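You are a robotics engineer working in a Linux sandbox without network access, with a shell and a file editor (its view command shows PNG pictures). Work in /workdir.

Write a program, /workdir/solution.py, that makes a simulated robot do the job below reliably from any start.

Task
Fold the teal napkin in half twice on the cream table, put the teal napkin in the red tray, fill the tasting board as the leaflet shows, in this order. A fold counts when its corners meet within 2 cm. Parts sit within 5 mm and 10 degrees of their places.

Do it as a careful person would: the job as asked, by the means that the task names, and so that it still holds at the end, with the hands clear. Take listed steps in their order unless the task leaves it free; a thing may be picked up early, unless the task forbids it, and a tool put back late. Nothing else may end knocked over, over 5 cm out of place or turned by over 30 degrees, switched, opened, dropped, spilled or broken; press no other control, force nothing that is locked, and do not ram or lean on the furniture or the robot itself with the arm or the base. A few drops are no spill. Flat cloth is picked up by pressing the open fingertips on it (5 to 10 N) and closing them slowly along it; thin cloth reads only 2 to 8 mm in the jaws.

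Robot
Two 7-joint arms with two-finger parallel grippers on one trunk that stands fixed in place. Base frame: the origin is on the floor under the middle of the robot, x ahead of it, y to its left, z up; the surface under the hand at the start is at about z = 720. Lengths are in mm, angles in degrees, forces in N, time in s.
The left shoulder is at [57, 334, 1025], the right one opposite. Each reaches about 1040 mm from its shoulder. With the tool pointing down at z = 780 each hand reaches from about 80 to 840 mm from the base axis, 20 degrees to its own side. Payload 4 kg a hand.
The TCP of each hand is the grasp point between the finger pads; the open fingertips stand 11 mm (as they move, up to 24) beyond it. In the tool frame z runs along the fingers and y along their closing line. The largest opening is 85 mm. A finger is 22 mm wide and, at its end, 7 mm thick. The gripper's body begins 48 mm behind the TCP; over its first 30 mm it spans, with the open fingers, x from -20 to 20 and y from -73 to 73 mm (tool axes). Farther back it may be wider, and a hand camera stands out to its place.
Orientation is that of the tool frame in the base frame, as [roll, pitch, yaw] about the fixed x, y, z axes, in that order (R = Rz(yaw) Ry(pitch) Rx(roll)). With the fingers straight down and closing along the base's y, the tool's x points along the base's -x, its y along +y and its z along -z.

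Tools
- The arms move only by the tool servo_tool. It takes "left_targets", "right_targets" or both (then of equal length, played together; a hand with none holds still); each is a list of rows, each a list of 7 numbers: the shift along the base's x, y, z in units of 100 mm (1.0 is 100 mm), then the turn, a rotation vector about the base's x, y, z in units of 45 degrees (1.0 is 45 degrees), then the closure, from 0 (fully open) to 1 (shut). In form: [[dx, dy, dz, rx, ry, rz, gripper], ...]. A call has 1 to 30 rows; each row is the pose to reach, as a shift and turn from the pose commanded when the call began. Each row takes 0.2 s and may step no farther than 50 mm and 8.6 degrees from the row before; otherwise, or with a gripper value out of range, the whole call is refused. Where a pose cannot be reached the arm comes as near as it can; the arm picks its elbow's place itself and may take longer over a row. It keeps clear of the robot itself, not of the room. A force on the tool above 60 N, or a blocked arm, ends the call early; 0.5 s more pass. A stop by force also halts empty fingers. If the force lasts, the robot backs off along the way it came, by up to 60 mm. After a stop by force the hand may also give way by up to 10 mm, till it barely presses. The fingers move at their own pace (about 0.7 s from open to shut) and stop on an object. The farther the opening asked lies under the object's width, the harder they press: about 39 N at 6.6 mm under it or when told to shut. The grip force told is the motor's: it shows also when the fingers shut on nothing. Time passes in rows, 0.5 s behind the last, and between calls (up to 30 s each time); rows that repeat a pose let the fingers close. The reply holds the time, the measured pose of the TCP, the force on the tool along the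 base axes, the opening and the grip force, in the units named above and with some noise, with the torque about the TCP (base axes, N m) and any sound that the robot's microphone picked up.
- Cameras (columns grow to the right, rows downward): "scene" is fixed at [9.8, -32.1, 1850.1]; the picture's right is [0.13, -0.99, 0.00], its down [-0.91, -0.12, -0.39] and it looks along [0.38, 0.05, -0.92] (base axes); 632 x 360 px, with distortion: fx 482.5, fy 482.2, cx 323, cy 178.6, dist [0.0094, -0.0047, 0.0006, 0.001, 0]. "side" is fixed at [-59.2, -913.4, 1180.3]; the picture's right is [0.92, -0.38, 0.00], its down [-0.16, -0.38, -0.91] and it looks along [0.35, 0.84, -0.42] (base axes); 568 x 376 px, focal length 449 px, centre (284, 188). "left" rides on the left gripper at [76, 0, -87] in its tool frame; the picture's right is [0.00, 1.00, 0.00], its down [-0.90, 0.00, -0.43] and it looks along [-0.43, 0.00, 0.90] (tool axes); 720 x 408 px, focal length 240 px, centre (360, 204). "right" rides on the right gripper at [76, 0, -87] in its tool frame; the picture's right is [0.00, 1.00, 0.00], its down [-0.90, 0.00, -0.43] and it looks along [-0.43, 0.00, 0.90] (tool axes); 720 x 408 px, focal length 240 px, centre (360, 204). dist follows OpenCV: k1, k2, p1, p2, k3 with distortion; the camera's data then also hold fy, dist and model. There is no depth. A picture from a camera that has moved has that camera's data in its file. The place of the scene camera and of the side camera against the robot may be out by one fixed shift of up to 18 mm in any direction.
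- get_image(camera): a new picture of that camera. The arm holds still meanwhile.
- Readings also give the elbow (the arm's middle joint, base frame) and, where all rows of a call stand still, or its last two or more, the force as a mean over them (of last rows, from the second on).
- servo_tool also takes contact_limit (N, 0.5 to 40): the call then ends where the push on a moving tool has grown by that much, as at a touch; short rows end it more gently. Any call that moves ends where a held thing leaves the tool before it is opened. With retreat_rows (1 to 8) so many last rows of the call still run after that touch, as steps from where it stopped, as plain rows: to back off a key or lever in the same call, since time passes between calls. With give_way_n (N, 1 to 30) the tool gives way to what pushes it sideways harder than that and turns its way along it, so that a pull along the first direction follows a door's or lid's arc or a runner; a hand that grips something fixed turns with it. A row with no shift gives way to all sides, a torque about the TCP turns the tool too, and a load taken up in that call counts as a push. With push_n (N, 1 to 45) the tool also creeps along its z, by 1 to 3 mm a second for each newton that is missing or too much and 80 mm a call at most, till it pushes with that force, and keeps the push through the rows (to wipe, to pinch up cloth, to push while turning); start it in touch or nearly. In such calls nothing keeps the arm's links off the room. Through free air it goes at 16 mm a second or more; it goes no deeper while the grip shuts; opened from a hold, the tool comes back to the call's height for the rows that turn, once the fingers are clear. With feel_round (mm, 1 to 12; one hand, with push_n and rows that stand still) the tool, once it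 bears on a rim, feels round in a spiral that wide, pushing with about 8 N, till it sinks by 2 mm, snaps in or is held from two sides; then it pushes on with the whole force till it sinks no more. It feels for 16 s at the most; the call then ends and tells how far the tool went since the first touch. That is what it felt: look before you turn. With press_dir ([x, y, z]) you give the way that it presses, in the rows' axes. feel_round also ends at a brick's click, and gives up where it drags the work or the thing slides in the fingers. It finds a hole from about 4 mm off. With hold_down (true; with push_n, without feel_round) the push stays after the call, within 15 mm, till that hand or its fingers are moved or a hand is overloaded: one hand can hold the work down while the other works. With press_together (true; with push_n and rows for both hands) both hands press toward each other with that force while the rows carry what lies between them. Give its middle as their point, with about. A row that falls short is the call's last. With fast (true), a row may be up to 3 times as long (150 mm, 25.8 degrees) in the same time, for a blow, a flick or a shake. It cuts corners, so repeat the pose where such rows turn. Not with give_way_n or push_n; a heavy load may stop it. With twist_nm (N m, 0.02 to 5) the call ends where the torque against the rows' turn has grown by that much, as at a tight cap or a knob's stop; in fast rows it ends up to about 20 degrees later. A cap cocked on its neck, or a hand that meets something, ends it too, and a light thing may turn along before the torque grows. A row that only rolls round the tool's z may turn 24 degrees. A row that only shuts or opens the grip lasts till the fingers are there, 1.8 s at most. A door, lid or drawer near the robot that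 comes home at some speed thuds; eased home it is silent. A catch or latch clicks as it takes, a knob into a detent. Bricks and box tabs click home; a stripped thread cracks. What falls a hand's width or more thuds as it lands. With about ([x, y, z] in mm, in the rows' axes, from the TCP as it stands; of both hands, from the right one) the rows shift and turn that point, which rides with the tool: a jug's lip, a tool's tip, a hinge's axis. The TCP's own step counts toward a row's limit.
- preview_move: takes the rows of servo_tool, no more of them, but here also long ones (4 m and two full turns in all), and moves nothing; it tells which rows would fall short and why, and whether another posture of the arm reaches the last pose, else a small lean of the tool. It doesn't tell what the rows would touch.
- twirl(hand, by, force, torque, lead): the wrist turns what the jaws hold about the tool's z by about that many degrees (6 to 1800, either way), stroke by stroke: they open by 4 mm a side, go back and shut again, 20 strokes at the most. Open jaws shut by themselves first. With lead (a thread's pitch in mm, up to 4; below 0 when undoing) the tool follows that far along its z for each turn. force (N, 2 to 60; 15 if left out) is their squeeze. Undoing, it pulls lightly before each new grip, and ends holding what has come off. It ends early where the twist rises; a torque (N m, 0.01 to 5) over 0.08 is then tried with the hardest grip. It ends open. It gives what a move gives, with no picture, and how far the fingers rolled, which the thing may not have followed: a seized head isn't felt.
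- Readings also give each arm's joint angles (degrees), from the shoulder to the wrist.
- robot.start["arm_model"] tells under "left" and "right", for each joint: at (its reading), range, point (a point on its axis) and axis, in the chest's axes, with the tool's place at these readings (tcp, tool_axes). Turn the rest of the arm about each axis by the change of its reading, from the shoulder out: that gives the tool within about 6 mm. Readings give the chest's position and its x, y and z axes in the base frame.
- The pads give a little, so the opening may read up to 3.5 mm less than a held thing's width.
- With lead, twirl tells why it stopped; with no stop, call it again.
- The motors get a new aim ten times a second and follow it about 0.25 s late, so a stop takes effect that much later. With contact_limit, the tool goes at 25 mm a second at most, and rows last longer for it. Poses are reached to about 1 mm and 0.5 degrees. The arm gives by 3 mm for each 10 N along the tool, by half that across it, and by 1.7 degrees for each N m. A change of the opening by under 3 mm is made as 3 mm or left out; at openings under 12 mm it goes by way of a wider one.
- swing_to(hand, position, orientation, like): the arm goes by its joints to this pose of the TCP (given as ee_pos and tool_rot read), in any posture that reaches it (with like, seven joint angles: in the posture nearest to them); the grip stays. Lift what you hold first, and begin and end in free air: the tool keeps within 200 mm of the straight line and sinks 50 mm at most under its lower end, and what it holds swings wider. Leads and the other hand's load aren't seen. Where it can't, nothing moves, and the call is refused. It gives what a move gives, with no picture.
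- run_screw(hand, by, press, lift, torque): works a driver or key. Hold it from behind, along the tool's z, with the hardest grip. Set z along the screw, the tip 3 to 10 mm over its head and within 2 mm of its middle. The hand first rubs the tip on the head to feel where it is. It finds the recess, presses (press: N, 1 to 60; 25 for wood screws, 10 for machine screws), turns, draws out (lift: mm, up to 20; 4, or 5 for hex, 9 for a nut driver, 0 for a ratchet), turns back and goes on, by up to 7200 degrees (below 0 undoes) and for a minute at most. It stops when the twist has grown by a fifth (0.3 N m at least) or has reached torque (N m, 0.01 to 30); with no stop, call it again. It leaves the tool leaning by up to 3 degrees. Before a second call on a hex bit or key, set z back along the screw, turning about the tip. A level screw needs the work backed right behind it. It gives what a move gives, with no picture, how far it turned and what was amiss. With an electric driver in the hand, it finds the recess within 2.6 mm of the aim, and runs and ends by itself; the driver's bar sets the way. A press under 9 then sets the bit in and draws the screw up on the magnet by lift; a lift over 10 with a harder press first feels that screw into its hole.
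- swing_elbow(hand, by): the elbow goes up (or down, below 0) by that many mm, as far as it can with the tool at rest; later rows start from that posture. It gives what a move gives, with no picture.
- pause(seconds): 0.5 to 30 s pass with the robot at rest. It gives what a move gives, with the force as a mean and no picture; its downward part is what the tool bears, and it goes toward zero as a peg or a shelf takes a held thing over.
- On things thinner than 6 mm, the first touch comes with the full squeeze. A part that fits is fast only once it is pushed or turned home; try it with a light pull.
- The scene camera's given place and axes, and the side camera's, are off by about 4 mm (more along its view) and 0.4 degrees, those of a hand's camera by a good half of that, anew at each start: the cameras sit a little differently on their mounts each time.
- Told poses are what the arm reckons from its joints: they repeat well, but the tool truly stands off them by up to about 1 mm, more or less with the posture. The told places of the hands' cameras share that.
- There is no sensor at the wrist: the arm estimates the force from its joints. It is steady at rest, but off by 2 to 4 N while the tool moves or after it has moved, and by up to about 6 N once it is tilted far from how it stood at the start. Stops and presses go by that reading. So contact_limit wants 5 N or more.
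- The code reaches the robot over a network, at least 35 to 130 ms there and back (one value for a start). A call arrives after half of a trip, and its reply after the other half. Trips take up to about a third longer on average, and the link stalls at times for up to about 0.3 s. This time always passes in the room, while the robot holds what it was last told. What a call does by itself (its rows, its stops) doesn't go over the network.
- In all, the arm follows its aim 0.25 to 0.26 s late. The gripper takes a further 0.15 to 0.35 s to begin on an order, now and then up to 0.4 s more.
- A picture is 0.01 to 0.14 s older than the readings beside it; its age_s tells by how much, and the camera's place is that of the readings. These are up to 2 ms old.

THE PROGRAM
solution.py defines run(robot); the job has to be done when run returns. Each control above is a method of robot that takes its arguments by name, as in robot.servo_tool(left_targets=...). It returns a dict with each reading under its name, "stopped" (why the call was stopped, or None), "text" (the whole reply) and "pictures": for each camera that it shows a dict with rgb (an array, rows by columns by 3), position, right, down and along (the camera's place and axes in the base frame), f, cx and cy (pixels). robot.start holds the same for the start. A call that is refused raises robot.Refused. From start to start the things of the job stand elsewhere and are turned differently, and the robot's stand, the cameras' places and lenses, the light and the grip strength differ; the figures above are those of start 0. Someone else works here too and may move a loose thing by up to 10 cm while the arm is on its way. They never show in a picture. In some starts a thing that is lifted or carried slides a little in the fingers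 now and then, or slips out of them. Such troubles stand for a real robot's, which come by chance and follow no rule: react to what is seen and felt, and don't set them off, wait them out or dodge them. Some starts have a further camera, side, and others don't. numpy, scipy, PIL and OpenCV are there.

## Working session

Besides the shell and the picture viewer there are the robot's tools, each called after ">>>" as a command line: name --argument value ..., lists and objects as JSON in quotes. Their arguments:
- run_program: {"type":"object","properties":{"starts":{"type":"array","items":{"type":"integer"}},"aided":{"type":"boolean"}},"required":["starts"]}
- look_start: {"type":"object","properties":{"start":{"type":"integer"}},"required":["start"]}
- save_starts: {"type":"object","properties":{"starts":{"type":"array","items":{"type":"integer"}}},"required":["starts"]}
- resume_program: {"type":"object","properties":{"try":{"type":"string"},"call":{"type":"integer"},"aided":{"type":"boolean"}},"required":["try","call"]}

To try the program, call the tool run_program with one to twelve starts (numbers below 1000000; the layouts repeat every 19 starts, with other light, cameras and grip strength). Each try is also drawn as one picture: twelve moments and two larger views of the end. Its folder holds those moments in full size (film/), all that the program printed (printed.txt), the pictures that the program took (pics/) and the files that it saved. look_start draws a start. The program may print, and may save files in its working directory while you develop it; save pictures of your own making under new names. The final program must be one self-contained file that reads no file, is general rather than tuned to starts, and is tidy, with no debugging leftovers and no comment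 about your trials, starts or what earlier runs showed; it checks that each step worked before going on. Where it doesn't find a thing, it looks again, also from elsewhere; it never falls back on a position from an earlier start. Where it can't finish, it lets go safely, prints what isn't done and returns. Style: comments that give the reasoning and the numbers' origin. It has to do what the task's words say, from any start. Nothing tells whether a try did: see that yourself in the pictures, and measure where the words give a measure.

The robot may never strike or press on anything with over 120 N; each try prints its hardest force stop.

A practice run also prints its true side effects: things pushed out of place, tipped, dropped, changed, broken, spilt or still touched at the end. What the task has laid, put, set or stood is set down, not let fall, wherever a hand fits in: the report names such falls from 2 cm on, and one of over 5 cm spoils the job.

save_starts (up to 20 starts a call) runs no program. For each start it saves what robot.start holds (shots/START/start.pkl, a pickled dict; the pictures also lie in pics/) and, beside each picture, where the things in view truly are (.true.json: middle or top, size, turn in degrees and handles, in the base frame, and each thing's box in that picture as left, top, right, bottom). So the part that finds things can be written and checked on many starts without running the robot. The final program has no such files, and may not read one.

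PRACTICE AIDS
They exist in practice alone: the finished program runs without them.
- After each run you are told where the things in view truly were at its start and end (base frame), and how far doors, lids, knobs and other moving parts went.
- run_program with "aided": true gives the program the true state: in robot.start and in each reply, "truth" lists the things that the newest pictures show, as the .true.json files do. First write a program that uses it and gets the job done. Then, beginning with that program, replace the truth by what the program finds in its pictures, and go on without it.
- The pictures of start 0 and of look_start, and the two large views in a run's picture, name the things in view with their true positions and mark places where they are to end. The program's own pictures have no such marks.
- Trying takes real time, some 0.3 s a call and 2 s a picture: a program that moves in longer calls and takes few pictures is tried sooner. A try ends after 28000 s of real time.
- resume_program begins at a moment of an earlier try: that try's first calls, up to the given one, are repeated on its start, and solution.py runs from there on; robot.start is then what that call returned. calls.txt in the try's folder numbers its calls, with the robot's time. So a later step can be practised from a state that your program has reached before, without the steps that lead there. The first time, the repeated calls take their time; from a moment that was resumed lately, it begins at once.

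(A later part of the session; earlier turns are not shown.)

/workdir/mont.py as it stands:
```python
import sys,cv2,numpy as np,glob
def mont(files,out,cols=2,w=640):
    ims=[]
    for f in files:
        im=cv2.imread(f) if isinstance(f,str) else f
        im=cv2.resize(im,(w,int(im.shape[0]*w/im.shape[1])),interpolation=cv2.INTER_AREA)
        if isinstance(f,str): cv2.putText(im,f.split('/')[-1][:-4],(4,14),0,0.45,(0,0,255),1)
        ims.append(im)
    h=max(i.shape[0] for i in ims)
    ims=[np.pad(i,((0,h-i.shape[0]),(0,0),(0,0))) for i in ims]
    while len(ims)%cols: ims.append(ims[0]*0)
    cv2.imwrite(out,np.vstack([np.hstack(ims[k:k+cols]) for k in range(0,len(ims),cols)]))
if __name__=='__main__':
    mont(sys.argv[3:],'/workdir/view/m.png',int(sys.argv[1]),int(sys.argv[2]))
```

View /workdir/runs/009_start12/pics/008_right.png

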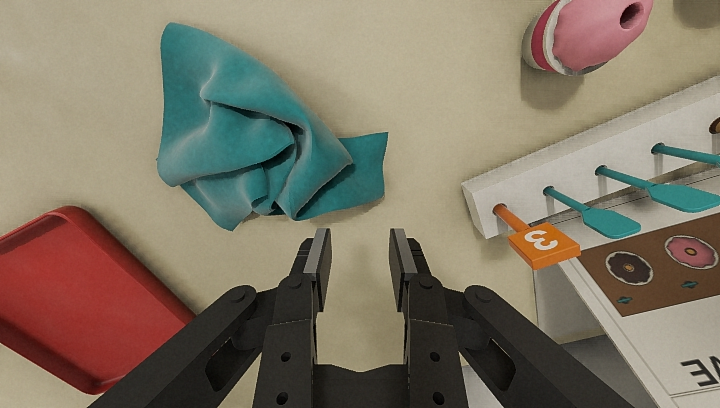

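>>> run_program --starts '[14,12,6,16,18,2]' --aided true

```text
start 14: the program ran to its end; ended at 129 s after 57 calls; force stops 0; side effects: none; picture: runs/010_start14/film.png
truly, at the start (base frame, mm): teal napkin middle [423.0, -102.0, 739.0], its own corners [[463.0, -1.0, 722.0], [467.0, -107.0, 721.0], [434.0, -214.0, 721.0], [340.0, -65.0, 721.0]], 23% lying open; cream table top [505.0, -100.0, 720.0], turned -90.0 degrees; red tray top [465.0, -477.0, 724.0], turned -106.0 degrees; vanilla taster middle [472.0, 372.0, 750.0], turned -89.0 degrees; wafer roll middle [551.0, 352.0, 762.0], turned -92.0 degrees; gelato spoon middle [547.0, 232.0, 771.0], turned -92.0 degrees; strawberry taster middle [467.0, 100.0, 750.0], turned -32.0 degrees; wafer roll middle [550.0, 312.0, 762.0], turned -92.0 degrees; gelato spoon middle [546.0, 192.0, 771.0], turned -92.0 degrees; chocolate taster middle [441.0, 265.0, 750.0], turned 2.0 degrees; wafer roll middle [549.0, 272.0, 762.0], turned -92.0 degrees; gelato spoon middle [545.0, 152.0, 771.0], turned -92.0 degrees; table number middle [544.0, 112.0, 771.0], turned -92.0 degrees; garnish rack middle [547.0, 232.0, 734.0], turned -92.0 degrees; tasting leaflet middle [694.0, 302.0, 853.0], turned -90.0 degrees; tasting board middle [330.0, 225.0, 730.0], turned -90.0 degrees
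truly, at the end (base frame, mm): teal napkin middle [372.0, -356.0, 749.0], its own corners [[336.0, -420.0, 772.0], [298.0, -392.0, 748.0], [371.0, -379.0, 721.0], [449.0, -322.0, 721.0]], 18% lying open; cream table top [505.0, -100.0, 720.0], turned -90.0 degrees; red tray top [465.0, -477.0, 724.0], turned -106.0 degrees; vanilla taster middle [472.0, 372.0, 750.0], turned -89.0 degrees; wafer roll middle [551.0, 352.0, 762.0], turned -92.0 degrees; gelato spoon middle [547.0, 232.0, 771.0], turned -92.0 degrees; strawberry taster middle [467.0, 100.0, 750.0], turned -32.0 degrees; wafer roll middle [550.0, 312.0, 762.0], turned -92.0 degrees; gelato spoon middle [546.0, 192.0, 771.0], turned -92.0 degrees; chocolate taster middle [441.0, 265.0, 750.0], turned 2.0 degrees; wafer roll middle [549.0, 272.0, 762.0], turned -92.0 degrees; gelato spoon middle [545.0, 152.0, 771.0], turned -92.0 degrees; table number middle [544.0, 112.0, 771.0], turned -92.0 degrees
-87.0], 105, [58.0, 29.0]), ([432.0, -214.0], 82, [69.0, 86.0]), ([512.0, -30.0], 99, [50.0, 97.0])]
   sq 2.3 0.0
  pinch right [490.3 -38.4 745.7] w 2.3 0.0 dt 6.0 -108 [0. 0.]
STOP servo_tool stopped in row 10 (right hand): the held thing left the tool; the commanded pose is now the measured one
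stopped in row 10 (right hand): the held thing left the tool; the commanded pose is now the measured one
27.4 21:09 look area 22053 True [221. 172.] NAP ([[465, -9, 721], [473, -108, 720], [434, -212, 721], [328, -66, 724]], 0.24, 782.0)
   corners [([468.0, -11.0], 25, [28.0, 28.0]), ([368.0, -57.0], 117, [30.0, 19.0]), ([300.0, -90.0], 113, [49.0, 29.0]), ([433.0, -212.0], 83, [68.0, 88.0]), ([523.0, -32.0], 105, [48.0, 28.0])]
   sq 4.0 7.9
   sq 4.0 7.0
   sq 4.0 8.2
   sq 4.0 7.4
  pinch right [504.8 -40.8 747.7] w 3.6 7.8 dt 9.9 -27 [0. 0.]
57.0 22:31 fan NAP ([[428, -419, 777], [495, -396, 740], [460, -170, 721], [461, -249, 741]], 0.26, 794.0)
   tail 311.0 hems []
TEXT 70.5 ['right hand out of reach, approached as far as the arm can: row 17 (row 17: joint 6, 7 at its end (1 is at the shoulder); short by 6.0 mm and 2.0 degrees)']
the arm fell short of its aim
TEXT 73.0 ['right hand out of reach, approached as far as the arm can: row 1 (row 1: joint 6, 7 at its end (1 is at the shoulder); short by 15.0 mm and 0.0 degrees)']
84.4 23:49 look area 20314 True [253. 130.] NAP ([[262, -16, 721], [397, -27, 735], [419, -67, 721], [405, -24, 721]], 0.22, 782.0)
   corners [([420.0, 6.0], 106, [19.0, 40.0]), ([256.0, -14.0], 55, [46.0, 38.0]), ([260.0, -64.0], 122, [119.0, 39.0]), ([521.0, -90.0], 74, [38.0, 37.0]), ([468.0, 18.0], 93, [48.0, 58.0])]
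   sq 2.7 6.9
  pinch right [281.2 -43.3 745.8] w 2.7 6.9 dt 4.8 -86 [0. 0.]
108.4 25:01 fan NAP ([[402, -488, 746], [362, -284, 721], [405, -185, 721], [477, -279, 721]], 0.34, 789.0)
   tail 312.0 hems [(16, [497.0, -232.0], 87), (21, [493.0, -230.0], 82), (25, [502.0, -234.0], 92), (25, [488.0, -228.0], 77)]
   sq 4.4 7.3
   sq 4.4 6.7
   sq 4.4 6.3
   sq 3.1 1.6
  pinch left [ 498.5 -231.3  746.2] w 3.1 1.6 dt 8.9 248 [-1. -3.]
span 249.26690484075596
STOP servo_tool stopped in row 21 (left hand): the held thing left the tool; the commanded pose is now the measured one
stopped in row 21 (left hand): the held thing left the tool; the commanded pose is now the measured one
GIVEUP the napkin would not lie flat
129.3 26:04 end NAP ([[336, -420, 772], [298, -392, 748], [371, -379, 721], [449, -322, 721]], 0.18, 794.0)

start 12: the program ran to its end; ended at 229 s after 88 calls; force stops 0; side effects: none; picture: runs/010_start12/film.png
truly, at the start (base frame, mm): teal napkin middle [441.0, 6.0, 739.0], its own corners [[462.0, 109.0, 721.0], [499.0, 0.0, 721.0], [499.0, -73.0, 721.0], [361.0, -4.0, 721.0]], 22% lying open; cream table top [505.0, 0.0, 720.0], turned -90.0 degrees; red tray top [534.0, -298.0, 724.0], turned -87.0 degrees; vanilla taster middle [425.0, 345.0, 750.0], turned -78.0 degrees; wafer roll middle [534.0, 416.0, 762.0], turned -85.0 degrees; gelato spoon middle [544.0, 296.0, 771.0], turned -85.0 degrees; strawberry taster middle [442.0, 241.0, 750.0], turned 10.0 degrees; wafer roll middle [538.0, 376.0, 762.0], turned -85.0 degrees; gelato spoon middle [547.0, 256.0, 771.0], turned -85.0 degrees; chocolate taster middle [433.0, 520.0, 750.0], turned -49.0 degrees; wafer roll middle [541.0, 336.0, 762.0], turned -85.0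 degrees; gelato spoon middle [550.0, 216.0, 771.0], turned -85.0 degrees; table number middle [553.0, 176.0, 771.0], turned -85.0 degrees; tasting leaflet middle [694.0, 423.0, 853.0], turned -90.0 degrees; garnish rack middle [544.0, 296.0, 734.0], turned -85.0 degrees; tasting board middle [330.0, 325.0, 730.0], turned -90.0 degrees
truly, at the end (base frame, mm): teal napkin middle [471.0, -78.0, 734.0], its own corners [[493.0, -263.0, 727.0], [507.0, -35.0, 720.0], [506.0, 93.0, 721.0], [427.0, -3.0, 721.0]], 26% lying open; cream table top [505.0, 0.0, 720.0], turned -90.0 degrees; red tray top [534.0, -298.0, 724.0], turned -87.0 degrees; vanilla taster middle [425.0, 345.0, 750.0], turned -78.0 degrees; wafer roll middle [534.0, 416.0, 762.0], turned -85.0 degrees; gelato spoon middle [544.0, 296.0, 771.0], turned -85.0 degrees; strawberry taster middle [442.0, 241.0, 750.0], turned 10.0 degrees; wafer roll middle [538.0, 376.0, 762.0], turned -85.0 degrees; gelato spoon middle [547.0, 256.0, 771.0], turned -85.0 degrees; chocolate taster middle [433.0, 520.0, 750.0], turned -49.0 degrees; wafer roll middle [541.0, 336.0, 762.0], turned -85.0 degrees; gelato spoon middle [550.0, 216.0, 771.0], turned -85.0 degrees; table number middle [553.0, 176.0, 771.0], turned -85.0 degrees; red tray middle [534.0, -298.0, 730.0], turned -87.0 degrees; tasting board middle [330.0, 325.0, 730.0], turned -90.0 degrees; garnish rack middle [544.0, 296.0, 734.0], turned -85.0 degrees
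9, 729]], 0.54, 794.0)
   tail 416.0 hems [(8, [301.0, -39.0], 91), (11, [297.0, -36.0], 86), (14, [305.0, -42.0], 96), (19, [294.0, -33.0], 81)]
   sq 2.2 5.7
  pinch left [301.7 -39.8 744.7] w 2.2 5.7 dt 5.4 232 [-0.  0.]
span 340.3158639010273
74.6 22:55 tent NAP ([[235, -26, 721], [378, 85, 721], [501, -4, 724], [385, 17, 721]], 0.32, 762.0)
   corners [ 461. -316.  765.] [([303.0, 126.0], 469, 122, [59.0, 109.0]), ([264.0, 73.0], 435, 112, [79.0, 19.0]), ([241.0, -31.0], 360, 73, [58.0, 37.0])]
86.6 23:07 look area 30372 True [294. 146.] NAP ([[235, -26, 721], [378, 85, 721], [501, -4, 724], [385, 17, 721]], 0.32, 762.0)
   corners [([267.0, 68.0], 124, [69.0, 19.0]), ([238.0, -33.0], 55, [49.0, 57.0]), ([500.0, -4.0], 95, [29.0, 30.0]), ([525.0, 7.0], 112, [59.0, 29.0])]
   sq 2.2 10.6
  pinch right [257.7   1.2 745.3] w 2.2 10.6 dt 5.6 -89 [0. 0.]
109.6 24:35 fan NAP ([[306, -406, 777], [295, -175, 723], [298, -49, 729], [333, -179, 721]], 0.32, 787.0)
   tail 326.0 hems [(16, [361.0, -101.0], 80), (18, [365.0, -103.0], 85), (20, [357.0, -98.0], 75), (22, [368.0, -106.0], 90)]
   sq 6.3 21.0
  pinch left [ 360.9 -100.9  745.7] w 6.3 21.0 dt 4.7 238 [0. 0.]
span 285.1200162253268
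140.0 26:10 tent NAP ([[486, -282, 764], [415, -24, 749], [462, -22, 721], [322, -89, 721]], 0.42, 777.0)
   corners [ 466. -263.  764.] [([421.0, 40.0], 306, 75, [36.0, 53.0]), ([320.0, -82.0], 232, 115, [29.0, 49.0])]
   sq 3.0 8.9
  pinch left [429.1  35.2 745.3] w 3.0 8.9 dt 5.1 96 [0. 0.]
span2 280.0
170.9 27:25 look area 29751 True [380. 165.] NAP ([[509, -232, 739], [450, 19, 721], [504, 142, 733], [374, -6, 721]], 0.31, 767.0)
   corners [([363.0, -2.0], 91, [38.0, 40.0]), ([517.0, -239.0], 35, [57.0, 38.0]), ([534.0, 78.0], 116, [38.0, 59.0]), ([510.0, 145.0], 65, [138.0, 49.0])]
   sq 1.9 12.2
  pinch right [ 490.7 -211.3  748.7] w 1.9 12.2 dt 5.3 -70 [-0.  0.]
195.5 28:38 fan NAP ([[313, -403, 787], [389, -144, 740], [353, -38, 721], [316, -198, 721]], 0.33, 814.0)
   tail 350.0 hems [(26, [318.0, -118.0], 75), (34, [314.0, -119.0], 79), (78, [394.0, -86.0], 62), (80, [392.0, -81.0], 58)]
   sq 2.2 5.9
  pinch left [ 318.6 -117.8  745.5] w 2.2 5.9 dt 5.5 104 [-0. -0.]
span 264.8645381728749
224.3 30:53 tent NAP ([[488, -255, 777], [507, -35, 721], [506, 93, 722], [427, -3, 721]], 0.23, 803.0)
   corners [ 468. -240.  765.] []
GIVEUP the napkin would not lie flat
228.5 31:12 end NAP ([[493, -263, 727], [507, -35, 720], [506, 93, 721], [427, -3, 721]], 0.26, 771.0)

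start 6: the program ran to its end; ended at 161 s after 71 calls; force stops 0; side effects: none; picture: runs/010_start6/film.png
truly, at the start (base frame, mm): teal napkin middle [512.0, -33.0, 739.0], its own corners [[510.0, 83.0, 721.0], [570.0, -5.0, 721.0], [580.0, -88.0, 737.0], [467.0, -85.0, 721.0]], 23% lying open; cream table top [555.0, 0.0, 720.0], turned -90.0 degrees; red tray top [622.0, -353.0, 724.0], turned -94.0 degrees; vanilla taster middle [476.0, 358.0, 750.0], turned 22.0 degrees; wafer roll middle [582.0, 487.0, 762.0], turned -84.0 degrees; gelato spoon middle [595.0, 368.0, 771.0], turned -84.0 degrees; strawberry taster middle [643.0, 97.0, 750.0], turned -72.0 degrees; wafer roll middle [586.0, 447.0, 762.0], turned -84.0 degrees; gelato spoon middle [599.0, 328.0, 771.0], turned -84.0 degrees; chocolate taster middle [529.0, 142.0, 750.0], turned -161.0 degrees; wafer roll middle [590.0, 408.0, 762.0], turned -84.0 degrees; gelato spoon middle [603.0, 288.0, 771.0], turned -84.0 degrees; table number middle [608.0, 248.0, 771.0], turned -84.0 degrees; garnish rack middle [595.0, 368.0, 734.0], turned -84.0 degrees; tasting board middle [380.0, 325.0, 730.0], turned -90.0 degrees; tasting leaflet middle [748.0, 409.0, 853.0], turned -90.0 degrees
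truly, at the end (base frame, mm): teal napkin middle [551.0, -2.0, 738.0], its own corners [[513.0, -161.0, 721.0], [577.0, 50.0, 721.0], [669.0, 75.0, 736.0], [555.0, 7.0, 721.0]], 24% lying open; cream table top [555.0, 0.0, 720.0], turned -90.0 degrees; red tray top [622.0, -351.0, 724.0], turned -95.0 degrees; vanilla taster middle [476.0, 358.0, 750.0], turned 22.0 degrees; wafer roll middle [582.0, 487.0, 762.0], turned -84.0 degrees; gelato spoon middle [595.0, 368.0, 771.0], turned -84.0 degrees; strawberry taster middle [643.0, 97.0, 750.0], turned -72.0 degrees; wafer roll middle [586.0, 447.0, 762.0], turned -84.0 degrees; gelato spoon middle [599.0, 328.0, 771.0], turned -84.0 degrees; chocolate taster middle [529.0, 142.0, 750.0], turned -161.0 degrees; wafer roll middle [590.0, 408.0, 762.0], turned -84.0 degrees; gelato spoon middle [603.0, 288.0, 771.0], turned -84.0 degrees; table number middle [608.0, 248.0, 771.0], turned -84.0 degrees; red tray middle [622.0, -351.0, 730.0], turned -95.0 degrees
gap 29.208989927335935 [ 450. -108.] 0.0
17.8 20:46 look area 20593 True [199. 153.] NAP ([[510, 83, 721], [570, -5, 721], [580, -88, 737], [467, -85, 721]], 0.23, 778.0)
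   corners [([507.0, 85.0], 65, [57.0, 69.0]), ([421.0, -98.0], 90, [88.0, 107.0]), ([583.0, -104.0], 89, [28.0, 28.0]), ([572.0, 43.0], 94, [68.0, 20.0])]
   sq 5.6 12.2
   sq 5.6 11.8
   sq 5.2 11.1
   sq 5.2 10.5
  pinch right [525.1  62.8 744.2] w 5.2 10.8 dt 9.9 -93 [0. 0.]
45.4 21:56 fan NAP ([[404, -421, 757], [424, -227, 727], [474, -126, 721], [354, -253, 721]], 0.35, 788.0)
   tail 327.0 hems [(89, [432.0, -158.0], 47)]
   sq 2.8 1.2
  pinch left [ 432.9 -158.7  745.4] w 2.8 1.2 dt 6.2 131 [-0. -0.]
span 284.71932657553316
74.9 23:38 tent NAP ([[533, -302, 748], [520, -84, 737], [581, 15, 724], [367, -202, 722]], 0.43, 779.0)
   corners [ 550. -307.  765.] [([363.0, -202.0], 214, 97, [208.0, 219.0])]
88.6 24:07 look area 41347 True [213. 354.] NAP ([[540, -304, 738], [520, -85, 737], [575, 18, 724], [375, -212, 722]], 0.44, 762.0)
   corners [([374.0, -214.0], 97, [179.0, 218.0]), ([592.0, -328.0], 103, [207.0, 19.0]), ([589.0, 11.0], 90, [17.0, 17.0])]
   sq 2.4 3.8
  pinch left [567.8   5.  745.4] w 2.4 3.8 dt 5.3 72 [0. 0.]
   sq 2.0 8.5
  pinch right [ 397.9 -202.5  744.2] w 2.0 8.5 dt 5.6 -119 [ 0. -0.]
118.3 25:24 trailed NAP ([[377, -293, 721], [344, 13, 722], [574, 37, 777], [559, -252, 752]], 0.74, 777.0)
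129.9 25:42 look area 82474 True [279. 318.] NAP ([[390, -296, 721], [355, 10, 722], [600, 41, 721], [544, -230, 741]], 0.82, 759.0)
   corners [([324.0, 14.0], 92, [308.0, 267.0]), ([362.0, -303.0], 92, [224.0, 316.0]), ([586.0, -269.0], 104, [156.0, 223.0]), ([592.0, 36.0], 99, [267.0, 188.0])]
   sq 2.4 9.5
  pinch left [573.6  21.8 745.7] w 2.4 9.5 dt 5.2 101 [0. 0.]
   sq 3.6 2.7
   sq 3.6 3.2
   sq 3.6 2.6
   sq 3.6 2.6
  pinch right [ 559.4 -247.8  748.6] w 3.6 2.7 dt 10.9 -98 [-0.  0.]
STOP servo_tool stopped in row 12 (right hand): the held thing left the tool; the commanded pose is now the measured one
stopped in row 12 (right hand): the held thing left the tool; the commanded pose is now the measured one
GIVEUP the napkin would not lie flat
161.0 26:52 end NAP ([[513, -161, 721], [577, 50, 721], [669, 75, 736], [555, 7, 721]], 0.24, 781.0)

start 16: the program ran to its end; ended at 132 s after 51 calls; force stops 1, the hardest at 60 N; side effects: pressed on the robot itself with the arm or base; picture: runs/010_start16/film.png
truly, at the start (base frame, mm): teal napkin middle [537.0, -74.0, 740.0], its own corners [[588.0, 44.0, 721.0], [589.0, -83.0, 721.0], [589.0, -176.0, 721.0], [446.0, -34.0, 726.0]], 25% lying open; cream table top [605.0, -100.0, 720.0], turned -90.0 degrees; red tray top [628.0, -392.0, 724.0], turned -68.0 degrees; vanilla taster middle [529.0, 180.0, 750.0], turned -154.0 degrees; wafer roll middle [645.0, 320.0, 762.0], turned -92.0 degrees; gelato spoon middle [640.0, 200.0, 771.0], turned -92.0 degrees; strawberry taster middle [468.0, 424.0, 750.0], turned -81.0 degrees; wafer roll middle [643.0, 280.0, 762.0], turned -92.0 degrees; gelato spoon middle [639.0, 160.0, 771.0], turned -92.0 degrees; chocolate taster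 middle [554.0, 290.0, 750.0], turned 44.0 degrees; wafer roll middle [642.0, 240.0, 762.0], turned -92.0 degrees; gelato spoon middle [637.0, 120.0, 771.0], turned -92.0 degrees; table number middle [636.0, 80.0, 771.0], turned -92.0 degrees; tasting board middle [430.0, 225.0, 730.0], turned -90.0 degrees; garnish rack middle [640.0, 200.0, 734.0], turned -92.0 degrees; tasting leaflet middle [793.0, 311.0, 853.0], turned -92.0 degrees
truly, at the end (base frame, mm): teal napkin middle [497.0, -160.0, 725.0], its own corners [[320.0, -277.0, 725.0], [566.0, -285.0, 745.0], [633.0, -35.0, 721.0], [413.0, 2.0, 721.0]], 78% lying open; cream table top [605.0, -100.0, 720.0], turned -90.0 degrees; red tray top [628.0, -392.0, 724.0], turned -68.0 degrees; vanilla taster middle [529.0, 180.0, 750.0], turned -154.0 degrees; wafer roll middle [645.0, 320.0, 762.0], turned -92.0 degrees; gelato spoon middle [640.0, 200.0, 771.0], turned -92.0 degrees; strawberry taster middle [468.0, 424.0, 750.0], turned -81.0 degrees; wafer roll middle [643.0, 280.0, 762.0], turned -92.0 degrees; gelato spoon middle [639.0, 160.0, 771.0], turned -92.0 degrees; chocolate taster middle [554.0, 290.0, 750.0], turned 44.0 degrees; wafer roll middle [642.0, 240.0, 762.0], turned -92.0 degrees; gelato spoon middle [637.0, 120.0, 771.0], turned -92.0 degrees; table number middle [636.0, 80.0, 771.0], turned -92.0 degrees
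gap 29.67185666622953 [ 492. -140.] -10.0
11.5 20:36 look area 22538 True [202. 188.] NAP ([[588, 44, 721], [589, -83, 721], [589, -176, 721], [446, -34, 726]], 0.25, 788.0)
   corners [([444.0, -37.0], 98, [59.0, 77.0]), ([501.0, -194.0], 91, [26.0, 109.0]), ([587.0, -180.0], 81, [78.0, 69.0]), ([586.0, 42.0], 66, [98.0, 58.0])]
   sq 3.1 3.4
  pinch right [583.5  15.4 744.8] w 3.1 3.4 dt 5.4 -61 [ 0. -0.]
35.5 21:30 fan NAP ([[411, -438, 775], [484, -298, 735], [413, -143, 725], [453, -302, 728]], 0.39, 787.0)
   tail 325.0 hems [(42, [361.0, -177.0], 55), (47, [365.0, -175.0], 50)]
   sq 3.1 2.4
  pinch left [ 361.3 -177.9  743.9] w 3.1 2.4 dt 5.0 113 [0. 0.]
span 286.65818321235383
64.7 22:53 tent NAP ([[549, -333, 769], [451, -191, 721], [612, -28, 721], [488, -175, 721]], 0.36, 778.0)
   corners [ 556. -356.  765.] [([410.0, -209.0], 207, 97, [158.0, 219.0]), ([550.0, -387.0], 31, 57, [14.0, 38.0])]
76.8 23:15 look area 36106 True [356. 195.] NAP ([[578, -318, 763], [454, -199, 721], [608, -29, 721], [490, -182, 721]], 0.37, 765.0)
   corners [([418.0, -223.0], 103, [139.0, 228.0]), ([602.0, -395.0], 68, [47.0, 38.0]), ([612.0, -345.0], 115, [29.0, 39.0]), ([606.0, -33.0], 85, [218.0, 20.0])]
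   sq 3.1 2.5
  pinch left [607.5 -51.1 743.9] w 3.1 2.5 dt 5.9 38 [0. 0.]
   sq 12.0 28.9
  pinch right [ 441.4 -214.9  745.1] w 12.0 28.9 dt 5.2 -125 [0. 0.]
107.5 24:47 trailed NAP ([[311, -272, 725], [554, -270, 757], [632, -39, 758], [409, 5, 721]], 0.76, 779.0)
119.6 25:02 look area 75951 True [309. 298.] NAP ([[320, -277, 725], [566, -285, 745], [633, -35, 721], [413, 2, 721]], 0.78, 755.0)
   corners [([314.0, -281.0], 91, [216.0, 258.0]), ([617.0, -293.0], 69, [58.0, 58.0]), ([656.0, -71.0], 100, [29.0, 30.0]), ([635.0, -41.0], 70, [28.0, 28.0])]
STOP servo_tool stopped in row 13 (right hand): the force on the tool passed its limit at 60 N (the readings are from after the stop); the commanded pose is now the measured one
the left arm was stopped on its way: stopped in row 13 (right hand): the force on the tool passed its limit at 60 N (the readings are from after the stop); the commanded pose is now the measured one
GIVEUP the napkin would not lie flat
132.1 25:14 end NAP ([[320, -277, 725], [566, -285, 745], [633, -35, 721], [413, 2, 721]], 0.78, 755.0)

start 18: the program ran to its end; ended at 144 s after 61 calls; force stops 0; side effects: none; picture: runs/010_start18/film.png
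truly, at the start (base frame, mm): teal napkin middle [452.0, -34.0, 738.0], its own corners [[484.0, 67.0, 721.0], [494.0, -44.0, 721.0], [479.0, -130.0, 721.0], [398.0, -29.0, 721.0]], 23% lying open; cream table top [555.0, -50.0, 720.0], turned -90.0 degrees; red tray top [596.0, -350.0, 724.0], turned -66.0 degrees; vanilla taster middle [418.0, 81.0, 750.0], turned 39.0 degrees; wafer roll middle [586.0, 377.0, 762.0], turned -90.0 degrees; gelato spoon middle [586.0, 257.0, 771.0], turned -90.0 degrees; strawberry taster middle [518.0, 446.0, 750.0], turned 93.0 degrees; wafer roll middle [586.0, 337.0, 762.0], turned -90.0 degrees; gelato spoon middle [585.0, 217.0, 771.0], turned -90.0 degrees; chocolate taster middle [504.0, 366.0, 750.0], turned 1.0 degrees; wafer roll middle [586.0, 297.0, 762.0], turned -90.0 degrees; gelato spoon middle [585.0, 177.0, 771.0], turned -90.0 degrees; table number middle [585.0, 137.0, 771.0], turned -90.0 degrees; tasting board middle [380.0, 275.0, 730.0], turned -90.0 degrees; garnish rack middle [586.0, 257.0, 734.0], turned -90.0 degrees; red tray middle [596.0, -350.0, 730.0], turned -66.0 degrees
truly, at the end (base frame, mm): teal napkin middle [375.0, -246.0, 728.0], its own corners [[279.0, -291.0, 721.0], [556.0, -240.0, 733.0], [407.0, -276.0, 721.0], [210.0, -197.0, 673.0]], 45% lying open; cream table top [555.0, -50.0, 720.0], turned -90.0 degrees; red tray top [591.0, -351.0, 724.0], turned -66.0 degrees; vanilla taster middle [418.0, 81.0, 750.0], turned 39.0 degrees; wafer roll middle [586.0, 377.0, 762.0], turned -90.0 degrees; gelato spoon middle [586.0, 257.0, 771.0], turned -90.0 degrees; strawberry taster middle [518.0, 446.0, 750.0], turned 93.0 degrees; wafer roll middle [586.0, 337.0, 762.0], turned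 -90.0 degrees; gelato spoon middle [585.0, 217.0, 771.0], turned -90.0 degrees; chocolate taster middle [504.0, 366.0, 750.0], turned 1.0 degrees; wafer roll middle [586.0, 297.0, 762.0], turned -90.0 degrees; gelato spoon middle [585.0, 177.0, 771.0], turned -90.0 degrees; table number middle [585.0, 137.0, 771.0], turned -90.0 degrees; red tray middle [591.0, -351.0, 730.0], turned -66.0 degrees; tasting board middle [380.0, 275.0, 730.0], turned -90.0 degrees
gap 20.0 [ 410. -140.] 0.0
11.6 20:38 look area 21039 True [189. 165.] NAP ([[484, 67, 721], [494, -44, 721], [479, -130, 721], [398, -29, 721]], 0.23, 777.0)
   corners [([412.0, 27.0], 95, [79.0, 18.0]), ([346.0, -36.0], 106, [79.0, 79.0]), ([393.0, -125.0], 112, [87.0, 38.0]), ([477.0, -132.0], 85, [19.0, 87.0]), ([482.0, 68.0], 67, [48.0, 58.0])]
   sq 3.2 0.6
  pinch right [487.2  40.3 745.9] w 3.2 0.6 dt 5.8 -41 [ 0. -0.]
36.5 21:10 fan NAP ([[512, 74, 721], [498, -42, 721], [484, -119, 721], [401, -21, 721]], 0.25, 766.0)
   tail 574.0 hems [(102, [435.0, 21.0], 93), (103, [440.0, 23.0], 88), (105, [444.0, 24.0], 83), (107, [430.0, 20.0], 98)]
   sq 2.0 4.5
  pinch left [435.4  20.9 746.3] w 2.0 4.5 dt 4.8 106 [ 0. -0.]
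span 497.82502005318275
66.4 22:13 tent NAP ([[445, -70, 721], [286, -152, 721], [314, -15, 721], [480, 24, 722]], 0.3, 773.0)
   corners [ 511. -553.  765.] [([316.0, -15.0], 572, 88, [49.0, 79.0]), ([275.0, -169.0], 450, 63, [79.0, 88.0])]
79.5 22:26 look area 29160 True [259. 168.] NAP ([[445, -70, 721], [286, -152, 721], [314, -15, 721], [480, 24, 722]], 0.3, 773.0)
   corners [([314.0, -16.0], 86, [49.0, 108.0]), ([280.0, -170.0], 70, [78.0, 118.0]), ([480.0, 26.0], 80, [39.0, 59.0])]
   sq 4.0 4.3
   sq 4.0 3.7
   sq 4.0 3.6
   sq 4.0 3.2
  pinch left [483.5   2.  745.2] w 3.6 2.8 dt 11.1 50 [ 0. -0.]
   sq 11.5 2.2
   sq 2.9 6.8
  pinch right [ 303.8 -161.   744.9] w 2.9 6.8 dt 7.0 -116 [ 0. -0.]
115.1 24:40 trailed NAP ([[265, -285, 722], [527, -264, 763], [393, -275, 721], [208, -187, 655]], 0.42, 790.0)
127.1 24:56 look area 43488 True [174. 353.] NAP ([[269, -286, 721], [550, -271, 725], [399, -278, 721], [210, -185, 670]], 0.45, 758.0)
   corners [([227.0, -163.0], 77, [127.0, 47.0]), ([568.0, -269.0], 59, [286.0, 37.0])]
   sq 24.8 27.1
  pinch right [ 542.4 -256.2  755.7] w 24.8 27.1 dt 5.8 -207 [1. 0.]
STOP servo_tool stopped in row 8 (right hand): the held thing left the tool; the commanded pose is now the measured one
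stopped in row 8 (right hand): the held thing left the tool; the commanded pose is now the measured one
GIVEUP the napkin would not lie flat
144.4 25:29 end NAP ([[279, -291, 721], [556, -240, 733], [407, -276, 721], [210, -197, 673]], 0.45, 755.0)

start 2: the program ran to its end; ended at 121 s after 53 calls; force stops 0; side effects: none; picture: runs/010_start2/film.png
truly, at the start (base frame, mm): teal napkin middle [542.0, -59.0, 744.0], its own corners [[565.0, 52.0, 721.0], [595.0, -68.0, 721.0], [599.0, -140.0, 721.0], [452.0, -46.0, 721.0]], 22% lying open; cream table top [655.0, -50.0, 720.0], turned -90.0 degrees; red tray top [677.0, -361.0, 724.0], turned -80.0 degrees; vanilla taster middle [579.0, 274.0, 750.0], turned -81.0 degrees; wafer roll middle [697.0, 405.0, 762.0], turned -91.0 degrees; gelato spoon middle [695.0, 285.0, 771.0], turned -91.0 degrees; strawberry taster middle [594.0, 84.0, 750.0], turned -123.0 degrees; wafer roll middle [697.0, 365.0, 762.0], turned -91.0 degrees; gelato spoon middle [694.0, 245.0, 771.0], turned -91.0 degrees; chocolate taster middle [579.0, 384.0, 750.0], turned -68.0 degrees; wafer roll middle [696.0, 325.0, 762.0], turned -91.0 degrees; gelato spoon middle [693.0, 205.0, 771.0], turned -91.0 degrees; table number middle [693.0, 165.0, 771.0], turned -91.0 degrees
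truly, at the end (base frame, mm): teal napkin middle [451.0, -330.0, 724.0], its own corners [[341.0, -300.0, 722.0], [335.0, -312.0, 626.0], [490.0, -504.0, 723.0], [604.0, -328.0, 726.0]], 49% lying open; cream table top [655.0, -50.0, 720.0], turned -90.0 degrees; red tray top [677.0, -361.0, 724.0], turned -80.0 degrees; vanilla taster middle [579.0, 274.0, 750.0], turned -81.0 degrees; wafer roll middle [697.0, 405.0, 762.0], turned -91.0 degrees; gelato spoon middle [695.0, 285.0, 771.0], turned -91.0 degrees; strawberry taster middle [594.0, 84.0, 750.0], turned -123.0 degrees; wafer roll middle [697.0, 365.0, 762.0], turned -91.0 degrees; gelato spoon middle [694.0, 245.0, 771.0], turned -91.0 degrees; chocolate taster middle [579.0, 384.0, 750.0], turned -68.0 degrees; wafer roll middle [696.0, 325.0, 762.0], turned -91.0 degrees; gelato spoon middle [693.0, 205.0, 771.0], turned -91.0 degrees; table number middle [693.0, 165.0, 771.0], turned -91.0 degrees; red tray middle [677.0, -361.0, 730.0], turned -80.0 degrees; tasting board middle [480.0, 275.0, 730.0], turned -90.0 degrees
gap 19.37671753151878 [ 510. -140.] 0.0
15.8 20:39 look area 19336 True [192. 164.] NAP ([[565, 52, 721], [595, -68, 721], [599, -140, 721], [452, -46, 721]], 0.22, 787.0)
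   corners [([432.0, -59.0], 83, [89.0, 126.0]), ([513.0, -152.0], 119, [79.0, 29.0]), ([597.0, -142.0], 76, [49.0, 86.0]), ([614.0, 23.0], 107, [49.0, 98.0]), ([563.0, 52.0], 76, [58.0, 57.0])]
   sq 5.5 11.3
   sq 5.5 10.6
   sq 5.5 11.1
   sq 5.5 11.3
  pinch right [573.5  30.2 744.7] w 5.5 10.7 dt 10.6 -109 [-0. -0.]
STOP servo_tool stopped in row 6 (right hand): the held thing left the tool; the commanded pose is now the measured one
stopped in row 6 (right hand): the held thing left the tool; the commanded pose is now the measured one
39.2 21:13 look area 19863 True [192. 158.] NAP ([[561, 36, 724], [597, -68, 721], [598, -135, 721], [451, -46, 721]], 0.22, 778.0)
   corners [([567.0, 44.0], 52, [17.0, 38.0]), ([544.0, 18.0], 112, [18.0, 20.0]), ([430.0, -60.0], 93, [68.0, 87.0]), ([513.0, -152.0], 124, [79.0, 38.0]), ([595.0, -137.0], 82, [39.0, 58.0]), ([601.0, 27.0], 121, [38.0, 79.0])]
   sq 8.8 16.0
  pinch right [454.5 -64.4 744.5] w 8.8 16.0 dt 5.5 -140 [0. 0.]
63.5 22:06 fan NAP ([[453, -194, 726], [554, -138, 721], [426, -283, 723], [470, -467, 764]], 0.36, 791.0)
   tail 354.0 hems [(26, [483.0, -195.0], 91), (28, [487.0, -192.0], 86), (32, [491.0, -189.0], 81), (38, [496.0, -187.0], 76)]
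   sq 2.9 1.2
  pinch left [ 483.7 -194.9  745.6] w 2.9 1.2 dt 5.6 124 [-0. -0.]
span 278.623245717678
93.0 23:40 tent NAP ([[335, -300, 718], [321, -317, 623], [482, -508, 723], [607, -333, 754]], 0.49, 782.0)
   corners [ 610. -333.  765.] [([323.0, -353.0], 287, 73, [19.0, 79.0]), ([342.0, -400.0], 276, 121, [174.0, 48.0]), ([480.0, -506.0], 216, 87, [119.0, 79.0])]
104.8 24:01 look area 47395 True [217. 321.] NAP ([[351, -300, 723], [326, -315, 635], [494, -510, 723], [615, -337, 726]], 0.52, 765.0)
   corners [([328.0, -236.0], 56, [127.0, 317.0]), ([490.0, -508.0], 89, [128.0, 197.0]), ([635.0, -331.0], 75, [318.0, 78.0])]
   sq 3.1 0.1
  pinch right [ 348.8 -253.8  745.1] w 3.1 0.1 dt 5.7 -195 [-0.  0.]
STOP servo_tool stopped in row 5 (right hand): the held thing left the tool; the commanded pose is now the measured one
stopped in row 5 (right hand): the held thing left the tool; the commanded pose is now the measured one
GIVEUP the napkin would not lie flat
121.2 24:35 end NAP ([[341, -300, 722], [335, -312, 626], [490, -504, 723], [604, -328, 726]], 0.49, 765.0)
```

```bash
cd /workdir; for s in 16 6 12; do ls runs/010_start$s/pics/*_left.png | tr '\n' ' '; done; python3 mont.py 3 640 $(ls runs/010_start16/pics/*_left.png | sed -n 3,4p) runs/010_start16/film/02* $(ls runs/010_start6/pics/*_left.png | sed -n 3,4p) runs/010_start6/film/02* $(ls runs/010_start12/pics/*_left.png | sed -n 3,5p)
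```

```text
runs/010_start16/pics/000_left.png runs/010_start16/pics/003_left.png runs/010_start16/pics/018_left.png runs/010_start16/pics/033_left.png runs/010_start16/pics/043_left.png runs/010_start6/pics/000_left.png runs/010_start6/pics/003_left.png runs/010_start6/pics/022_left.png runs/010_start6/pics/038_left.png runs/010_start6/pics/050_left.png runs/010_start6/pics/074_left.png runs/010_start12/pics/000_left.png runs/010_start12/pics/003_left.png runs/010_start12/pics/018_left.png runs/010_start12/pics/035_left.png runs/010_start12/pics/054_left.png runs/010_start12/pics/070_left.png runs/010_start12/pics/072_left.png runs/010_start12/pics/097_left.png runs/010_start12/pics/110_left.png 
```

View /workdir/view/m.png

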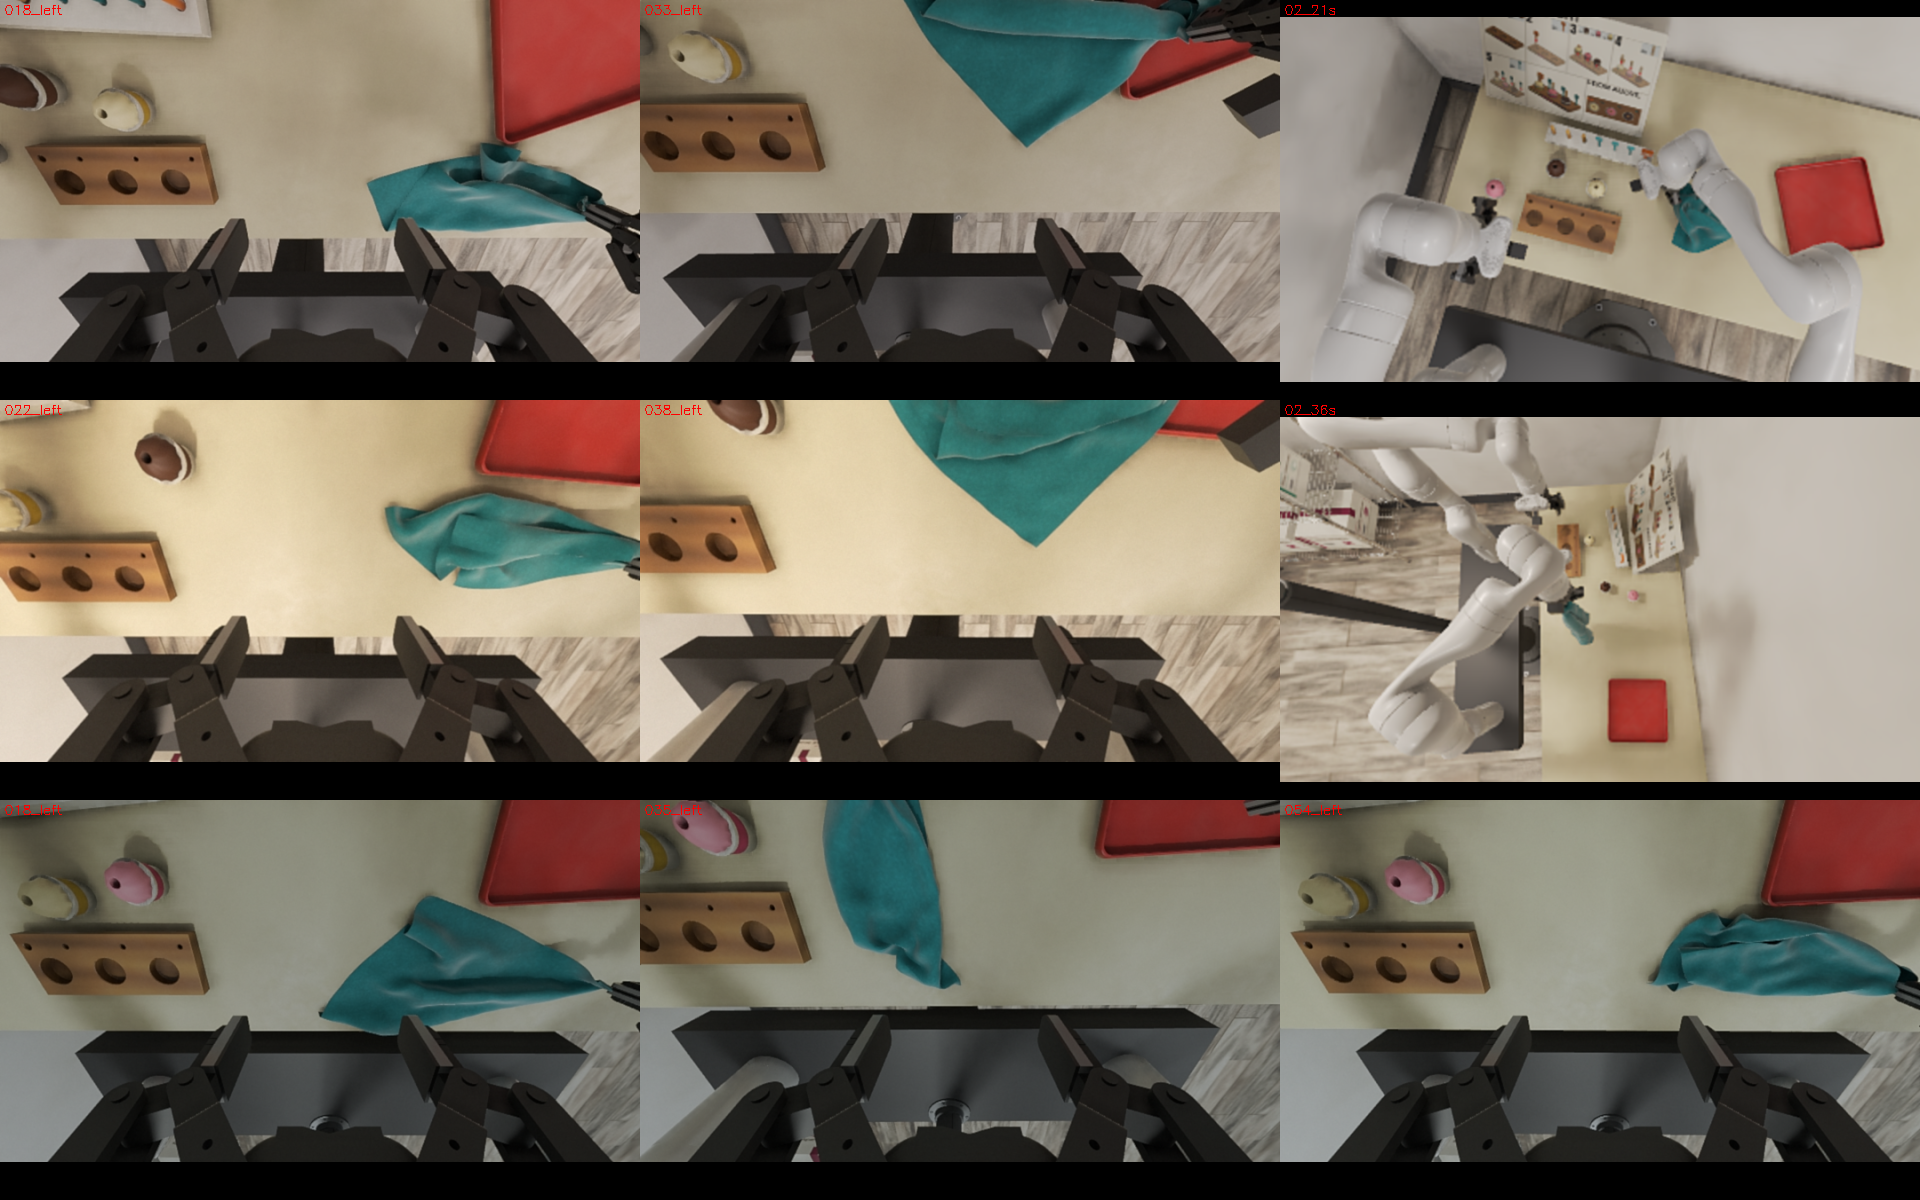

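```bash
cd /workdir; for d in 003_start14 004_start16 004_start12; do echo == $d; cut -c1-200 runs/$d/printed.txt | head -24; done; echo; head -c 900 runs/010_start12/printed.txt; ls runs/010_start16/pics runs/010_start16/film | tr '\n' ' '
```

```text
== 003_start14
Traceback (most recent call last):
  File "solution.py", line 254, in run
    pinch(a,'right',A,a.allowed_yaw('right',bearing(d),180,-45))
    ~~~~~^^^^^^^^^^^^^^^^^^^^^^^^^^^^^^^^^^^^^^^^^^^^^^^^^^^^^^^
  File "solution.py", line 239, in pinch
    now=a.pose(h)
  File "solution.py", line 109, in pose
    axes = Rotation.from_euler("xyz", self.reply[hand + "_tool_rot"], degrees=True).as_matrix()
                                      ~~~~~~~~~~^^^^^^^^^^^^^^^^^^^^
KeyError: 'right_tool_rot'
== 004_start16
home t=6.8 left p=[ 400.   280.  1079.9] yaw=90.0 lean=[0.2 0. ] F=[-2.1 -2.4 -1.8] w=85.2 q=[2.0, 5.0, -7.0, 95.0, 1.0, 80.0, 81.0]
pinch t=18.3 right p=[590.9  27.5 745.2] yaw=-83.0 lean=[ 0.3 -0.1] F=[-1.1  -0.56  6.79] w=1.9 q=[28.0, 63.0, -13.0, 59.0, 14.0, 59.0, 55.0]
hang NAP ([[369, -58, 1168], [320, -76, 927], [356, -127, 770], [421, -105, 904]], 0.1)
laid NAP ([[735, -56, 774], [585, -65, 721], [381, -124, 721], [531, -117, 721]], 0.4)
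 t=32.6 left p=[405.1 -44.1 979.9] yaw=0.2 lean=[-0.1  0.1] F=[-0.3 -2.3 -1.3] w=85.2 q=[29.0, 34.0, -31.0, 77.0, 17.0, 74.0, 119.0]
 t=32.6 right p=[734.7 -73.4 790.2] yaw=-90.1 lean=[0.2 0.4] F=[-0.2 -2.2  0.1] w=1.9 q=[19.0, 76.0, -12.0, 20.0, 12.0, 84.0, 67.0]
C [ 382.13918412 -130.10917753] [(40, array([ 417.49044319, -149.82423224]), array([ 0.87336462, -0.48706699])), (100, array([433.54247418, -43.39666158]), array([0.50993524, 0.86021279]))]
pinch t=43.9 left p=[434.4 -68.6 744.1] yaw=149.3 lean=[ 0.3 -0.1] F=[-0.83 -2.21  7.03] w=1.7 q=[51.0, 52.0, 8.0, 85.0, -9.0, 43.0, -9.0]
dist 305.0220532585591
tent NAP ([[518, -217, 1034], [483, -120, 798], [477, 142, 961], [503, -5, 869]], 0.18)
 t=51.0 left p=[ 500.4   77.  1050.4] yaw=149.3 lean=[0.1 0.2] F=[ 0.08 -2.2  -0.95] w=1.7 q=[38.0, 28.0, 14.0, 70.0, -6.0, 83.0, 6.0]
 t=51.0 right p=[ 499.6 -217.2 1049.4] yaw=-179.0 lean=[0.2 0.4] F=[-0.03  0.15 -0.87] w=1.9 q=[15.0, 20.0, 1.0, 81.0, -1.0, 78.0, -12.0]
0 [ 0.4  -2.39 -0.35] [-0.33  1.48 -0.86] 1.7 1.9
1 [-1.02 -2.87 -0.15] [-0.09  0.46  0.21] 1.7 1.9
2 [-0.86 -2.86 -0.57] [ 0.03 -0.2   0.03] 1.7 1.9
3 [-1.68 -2.57 -1.  ] [-0.54  0.35 -0.89] 1.7 1.9
tent2 NAP ([[518, -229, 1034], [484, -117, 807], [485, 151, 959], [503, -8, 879]], 0.13)
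laid2 NAP ([[658, -229, 793], [435, -99, 721], [611, 150, 721], [544, -7, 721]], 0.5)
== 004_start12
home t=12.9 left p=[ 400.   280.3 1079.9] yaw=90.0 lean=[-0.1  0.1] F=[0.9 1.5 0. ] w=85.1 q=[1.0, 5.0, -8.0, 95.0, 1.0, 80.0, 81.0]
pinch t=28.6 right p=[469.   93.6 745.2] yaw=-70.4 lean=[0.6 0.2] F=[ 0.15 -0.64  6.85] w=1.9 q=[54.0, 56.0, 15.0, 76.0, -16.0, 50.0, 75.0]
hang NAP ([[269, 22, 1168], [301, -81, 898], [285, -57, 763], [251, 23, 918]], 0.12)
laid NAP ([[670, 24, 774], [484, -54, 721], [320, -33, 725], [437, -16, 730]], 0.35)
 t=43.1 left p=[339.7  35.5 980. ] yaw=-0.1 lean=[0.2 0.3] F=[-0.2  1.7  0.7] w=85.1 q=[23.0, 20.0, -32.0, 98.0, 12.0, 65.0, 122.0]
 t=43.1 right p=[670.3   5.8 790.4] yaw=-89.7 lean=[0.1 0.3] F=[-0.6  0.  -0.3] w=1.9 q=[34.0, 69.0, 20.0, 37.0, -20.0, 76.0, 69.0]
C [324.10167238 -31.74188574] [(100, array([ 384.4800668 , -114.27260528]), array([ 0.5904467 , -0.80707663])), (100, array([409.61993607,  21.34280579]), array([0.84962062, 0.52739435]))]
TEXT ['left hand out of reach, approached as far as the arm can: row 2 (row 2: the arm would meet the other arm; short by 7.0 mm and 1.0 degrees)']
TEXT ['left hand out of reach, approached as far as the arm can: row 2 (row 2: the arm would meet the other arm; short by 6.0 mm and 1.0 degrees)']
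TEXT ['left hand out of reach, approached as far as the arm can: row 2 (row 2: the arm would meet the other arm; short by 6.0 mm and 1.0 degrees)']
TEXT ['left hand out of reach, approached as far as the arm can: row 2 (row 2: the arm would meet the other arm; short by 6.0 mm and 1.0 degrees)']
pinch t=51.5 left p=[355.   -9.8 896.2] yaw=13.3 lean=[-0.2 -0.1] F=[1.11 1.65 0.22] w=0.0 q=[31.0, 31.0, -26.0, 98.0, 16.0, 54.0, 103.0]
dist 307.99973462576145
TEXT ['right hand out of reach, approached as far as the arm can: row 3 (row 3: joint 4 at its end (1 is at the shoulder); short by 21.0 mm and 0.0 degrees)']
tent NAP ([[650, 23, 987], [669, -62, 722], [449, -40, 727], [616, -9, 739]], 0.23)
 t=55.4 left p=[ 351.9   -9.3 1024.2] yaw=13.3 lean=[-0.1 -0.2] F=[-0.1  1.4 -1.6] w=0.0 q=[29.0, 23.0, -30.0, 85.0, 11.0, 75.0, 107.0]
 t=55.4 right p=[ 649.5    4.8 1003.4] yaw=-89.7 lean=[0.2 0.3] F=[ 0.5  1.4 -0.3] w=1.9 q=[30.0, 66.0, 19.0, 2.0, -19.0, 112.0, 61.0]
0 [-1.64 -0.04 -1.3 ] [0.37 1.14 0.27] 0.0 1.9
1 [-0.1   1.34 -0.79] [-0.11  0.84  0.87] 0.0 1.9
2 [ 0.72  0.25 -0.5 ] [ 0.62  0.91 -0.06] 0.0 1.9
3 [0.41 0.83 0.45] [ 0.67  0.72 -0.84] 0.0 1.9
tent2 NAP ([[650, 11, 987], [670, -62, 721], [449, -40, 727], [615, -10, 740]], 0.23)
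TEXT ['right hand out of reach, approached as far as the arm can: row 14 (row 14: joint 4 at its end (1 is at the shoulder); short by 8.0 mm and 0.0 degrees)']
laid2 NAP ([[711, 11, 833], [642, -58, 721], [449, -40, 726], [549, 55, 721]], 0.26)

gap 30.0 [384. -52.] -5.0
18.0 20:39 look area 20563 True [203. 159.] NAP ([[462, 109, 721], [499, 0, 721], [499, -73, 721], [361, -4, 721]], 0.22, 774.0)
   corners [([461.0, 106.0], 77, [39.0, 58.0]), ([330.0, -15.0], 94, [117.0, 78.0]), ([417.0, -97.0], 119, [78.0, 117.0]), ([497.0, -78.0], 83, [48.0, 78.0]), ([516.0, 83.0], 93, [57.0, 107.0])]
   sq 2.2 2.7
  pinch right [500.2  73.1 746. ] w 2.2 2.7 dt 5.9 -20 [0. 0.]
43.8 21:36 fan NAP ([[327, -338, 783], [361, -141, 721], [240, 25, 723], [426, -119, 729]], 0.54, 794.0)
   tail 416.0 hems [(8, [301.0, -39.0], 91), (11, [297.0, -36.0], 86), (14, [305.0, -42.0], 96), (19, [294.0, -33.0], 81)]
   sq 2.2 5.7
  pinch left [301.7 -39.8 744.7] w 2.2 5.7 dt 5.4 232 [-0.  0.]
span 340.3158639010273
74.6 22:55 tent NAP ([[235, -26, 721], [378, 85, 721], [501, -4, 724], [385, 17, 721]], 0.32, 762.0)
   corners [ 461. -316.  765.] [([303.0, 12runs/010_start16/film: 00_0s.png 01_15s.png 02_21s.png 03_31s.png 04_51s.png 05_56s.png 06_73s.png 07_82s.png 08_93s.png 09_109s.png 10_116s.png 11_132s.png  runs/010_start16/pics: 000_left.json 000_left.png 000_right.json 000_right.png 000_scene.json 000_scene.png 000_side.json 000_side.png 003_left.json 003_left.png 005_right.json 005_right.png 008_right.json 008_right.png 018_left.json 018_left.png 033_left.json 033_left.png 040_right.json 040_right.png 043_left.json 043_left.png 049_right.json 049_right.png 064_right.json 064_right.png 
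```

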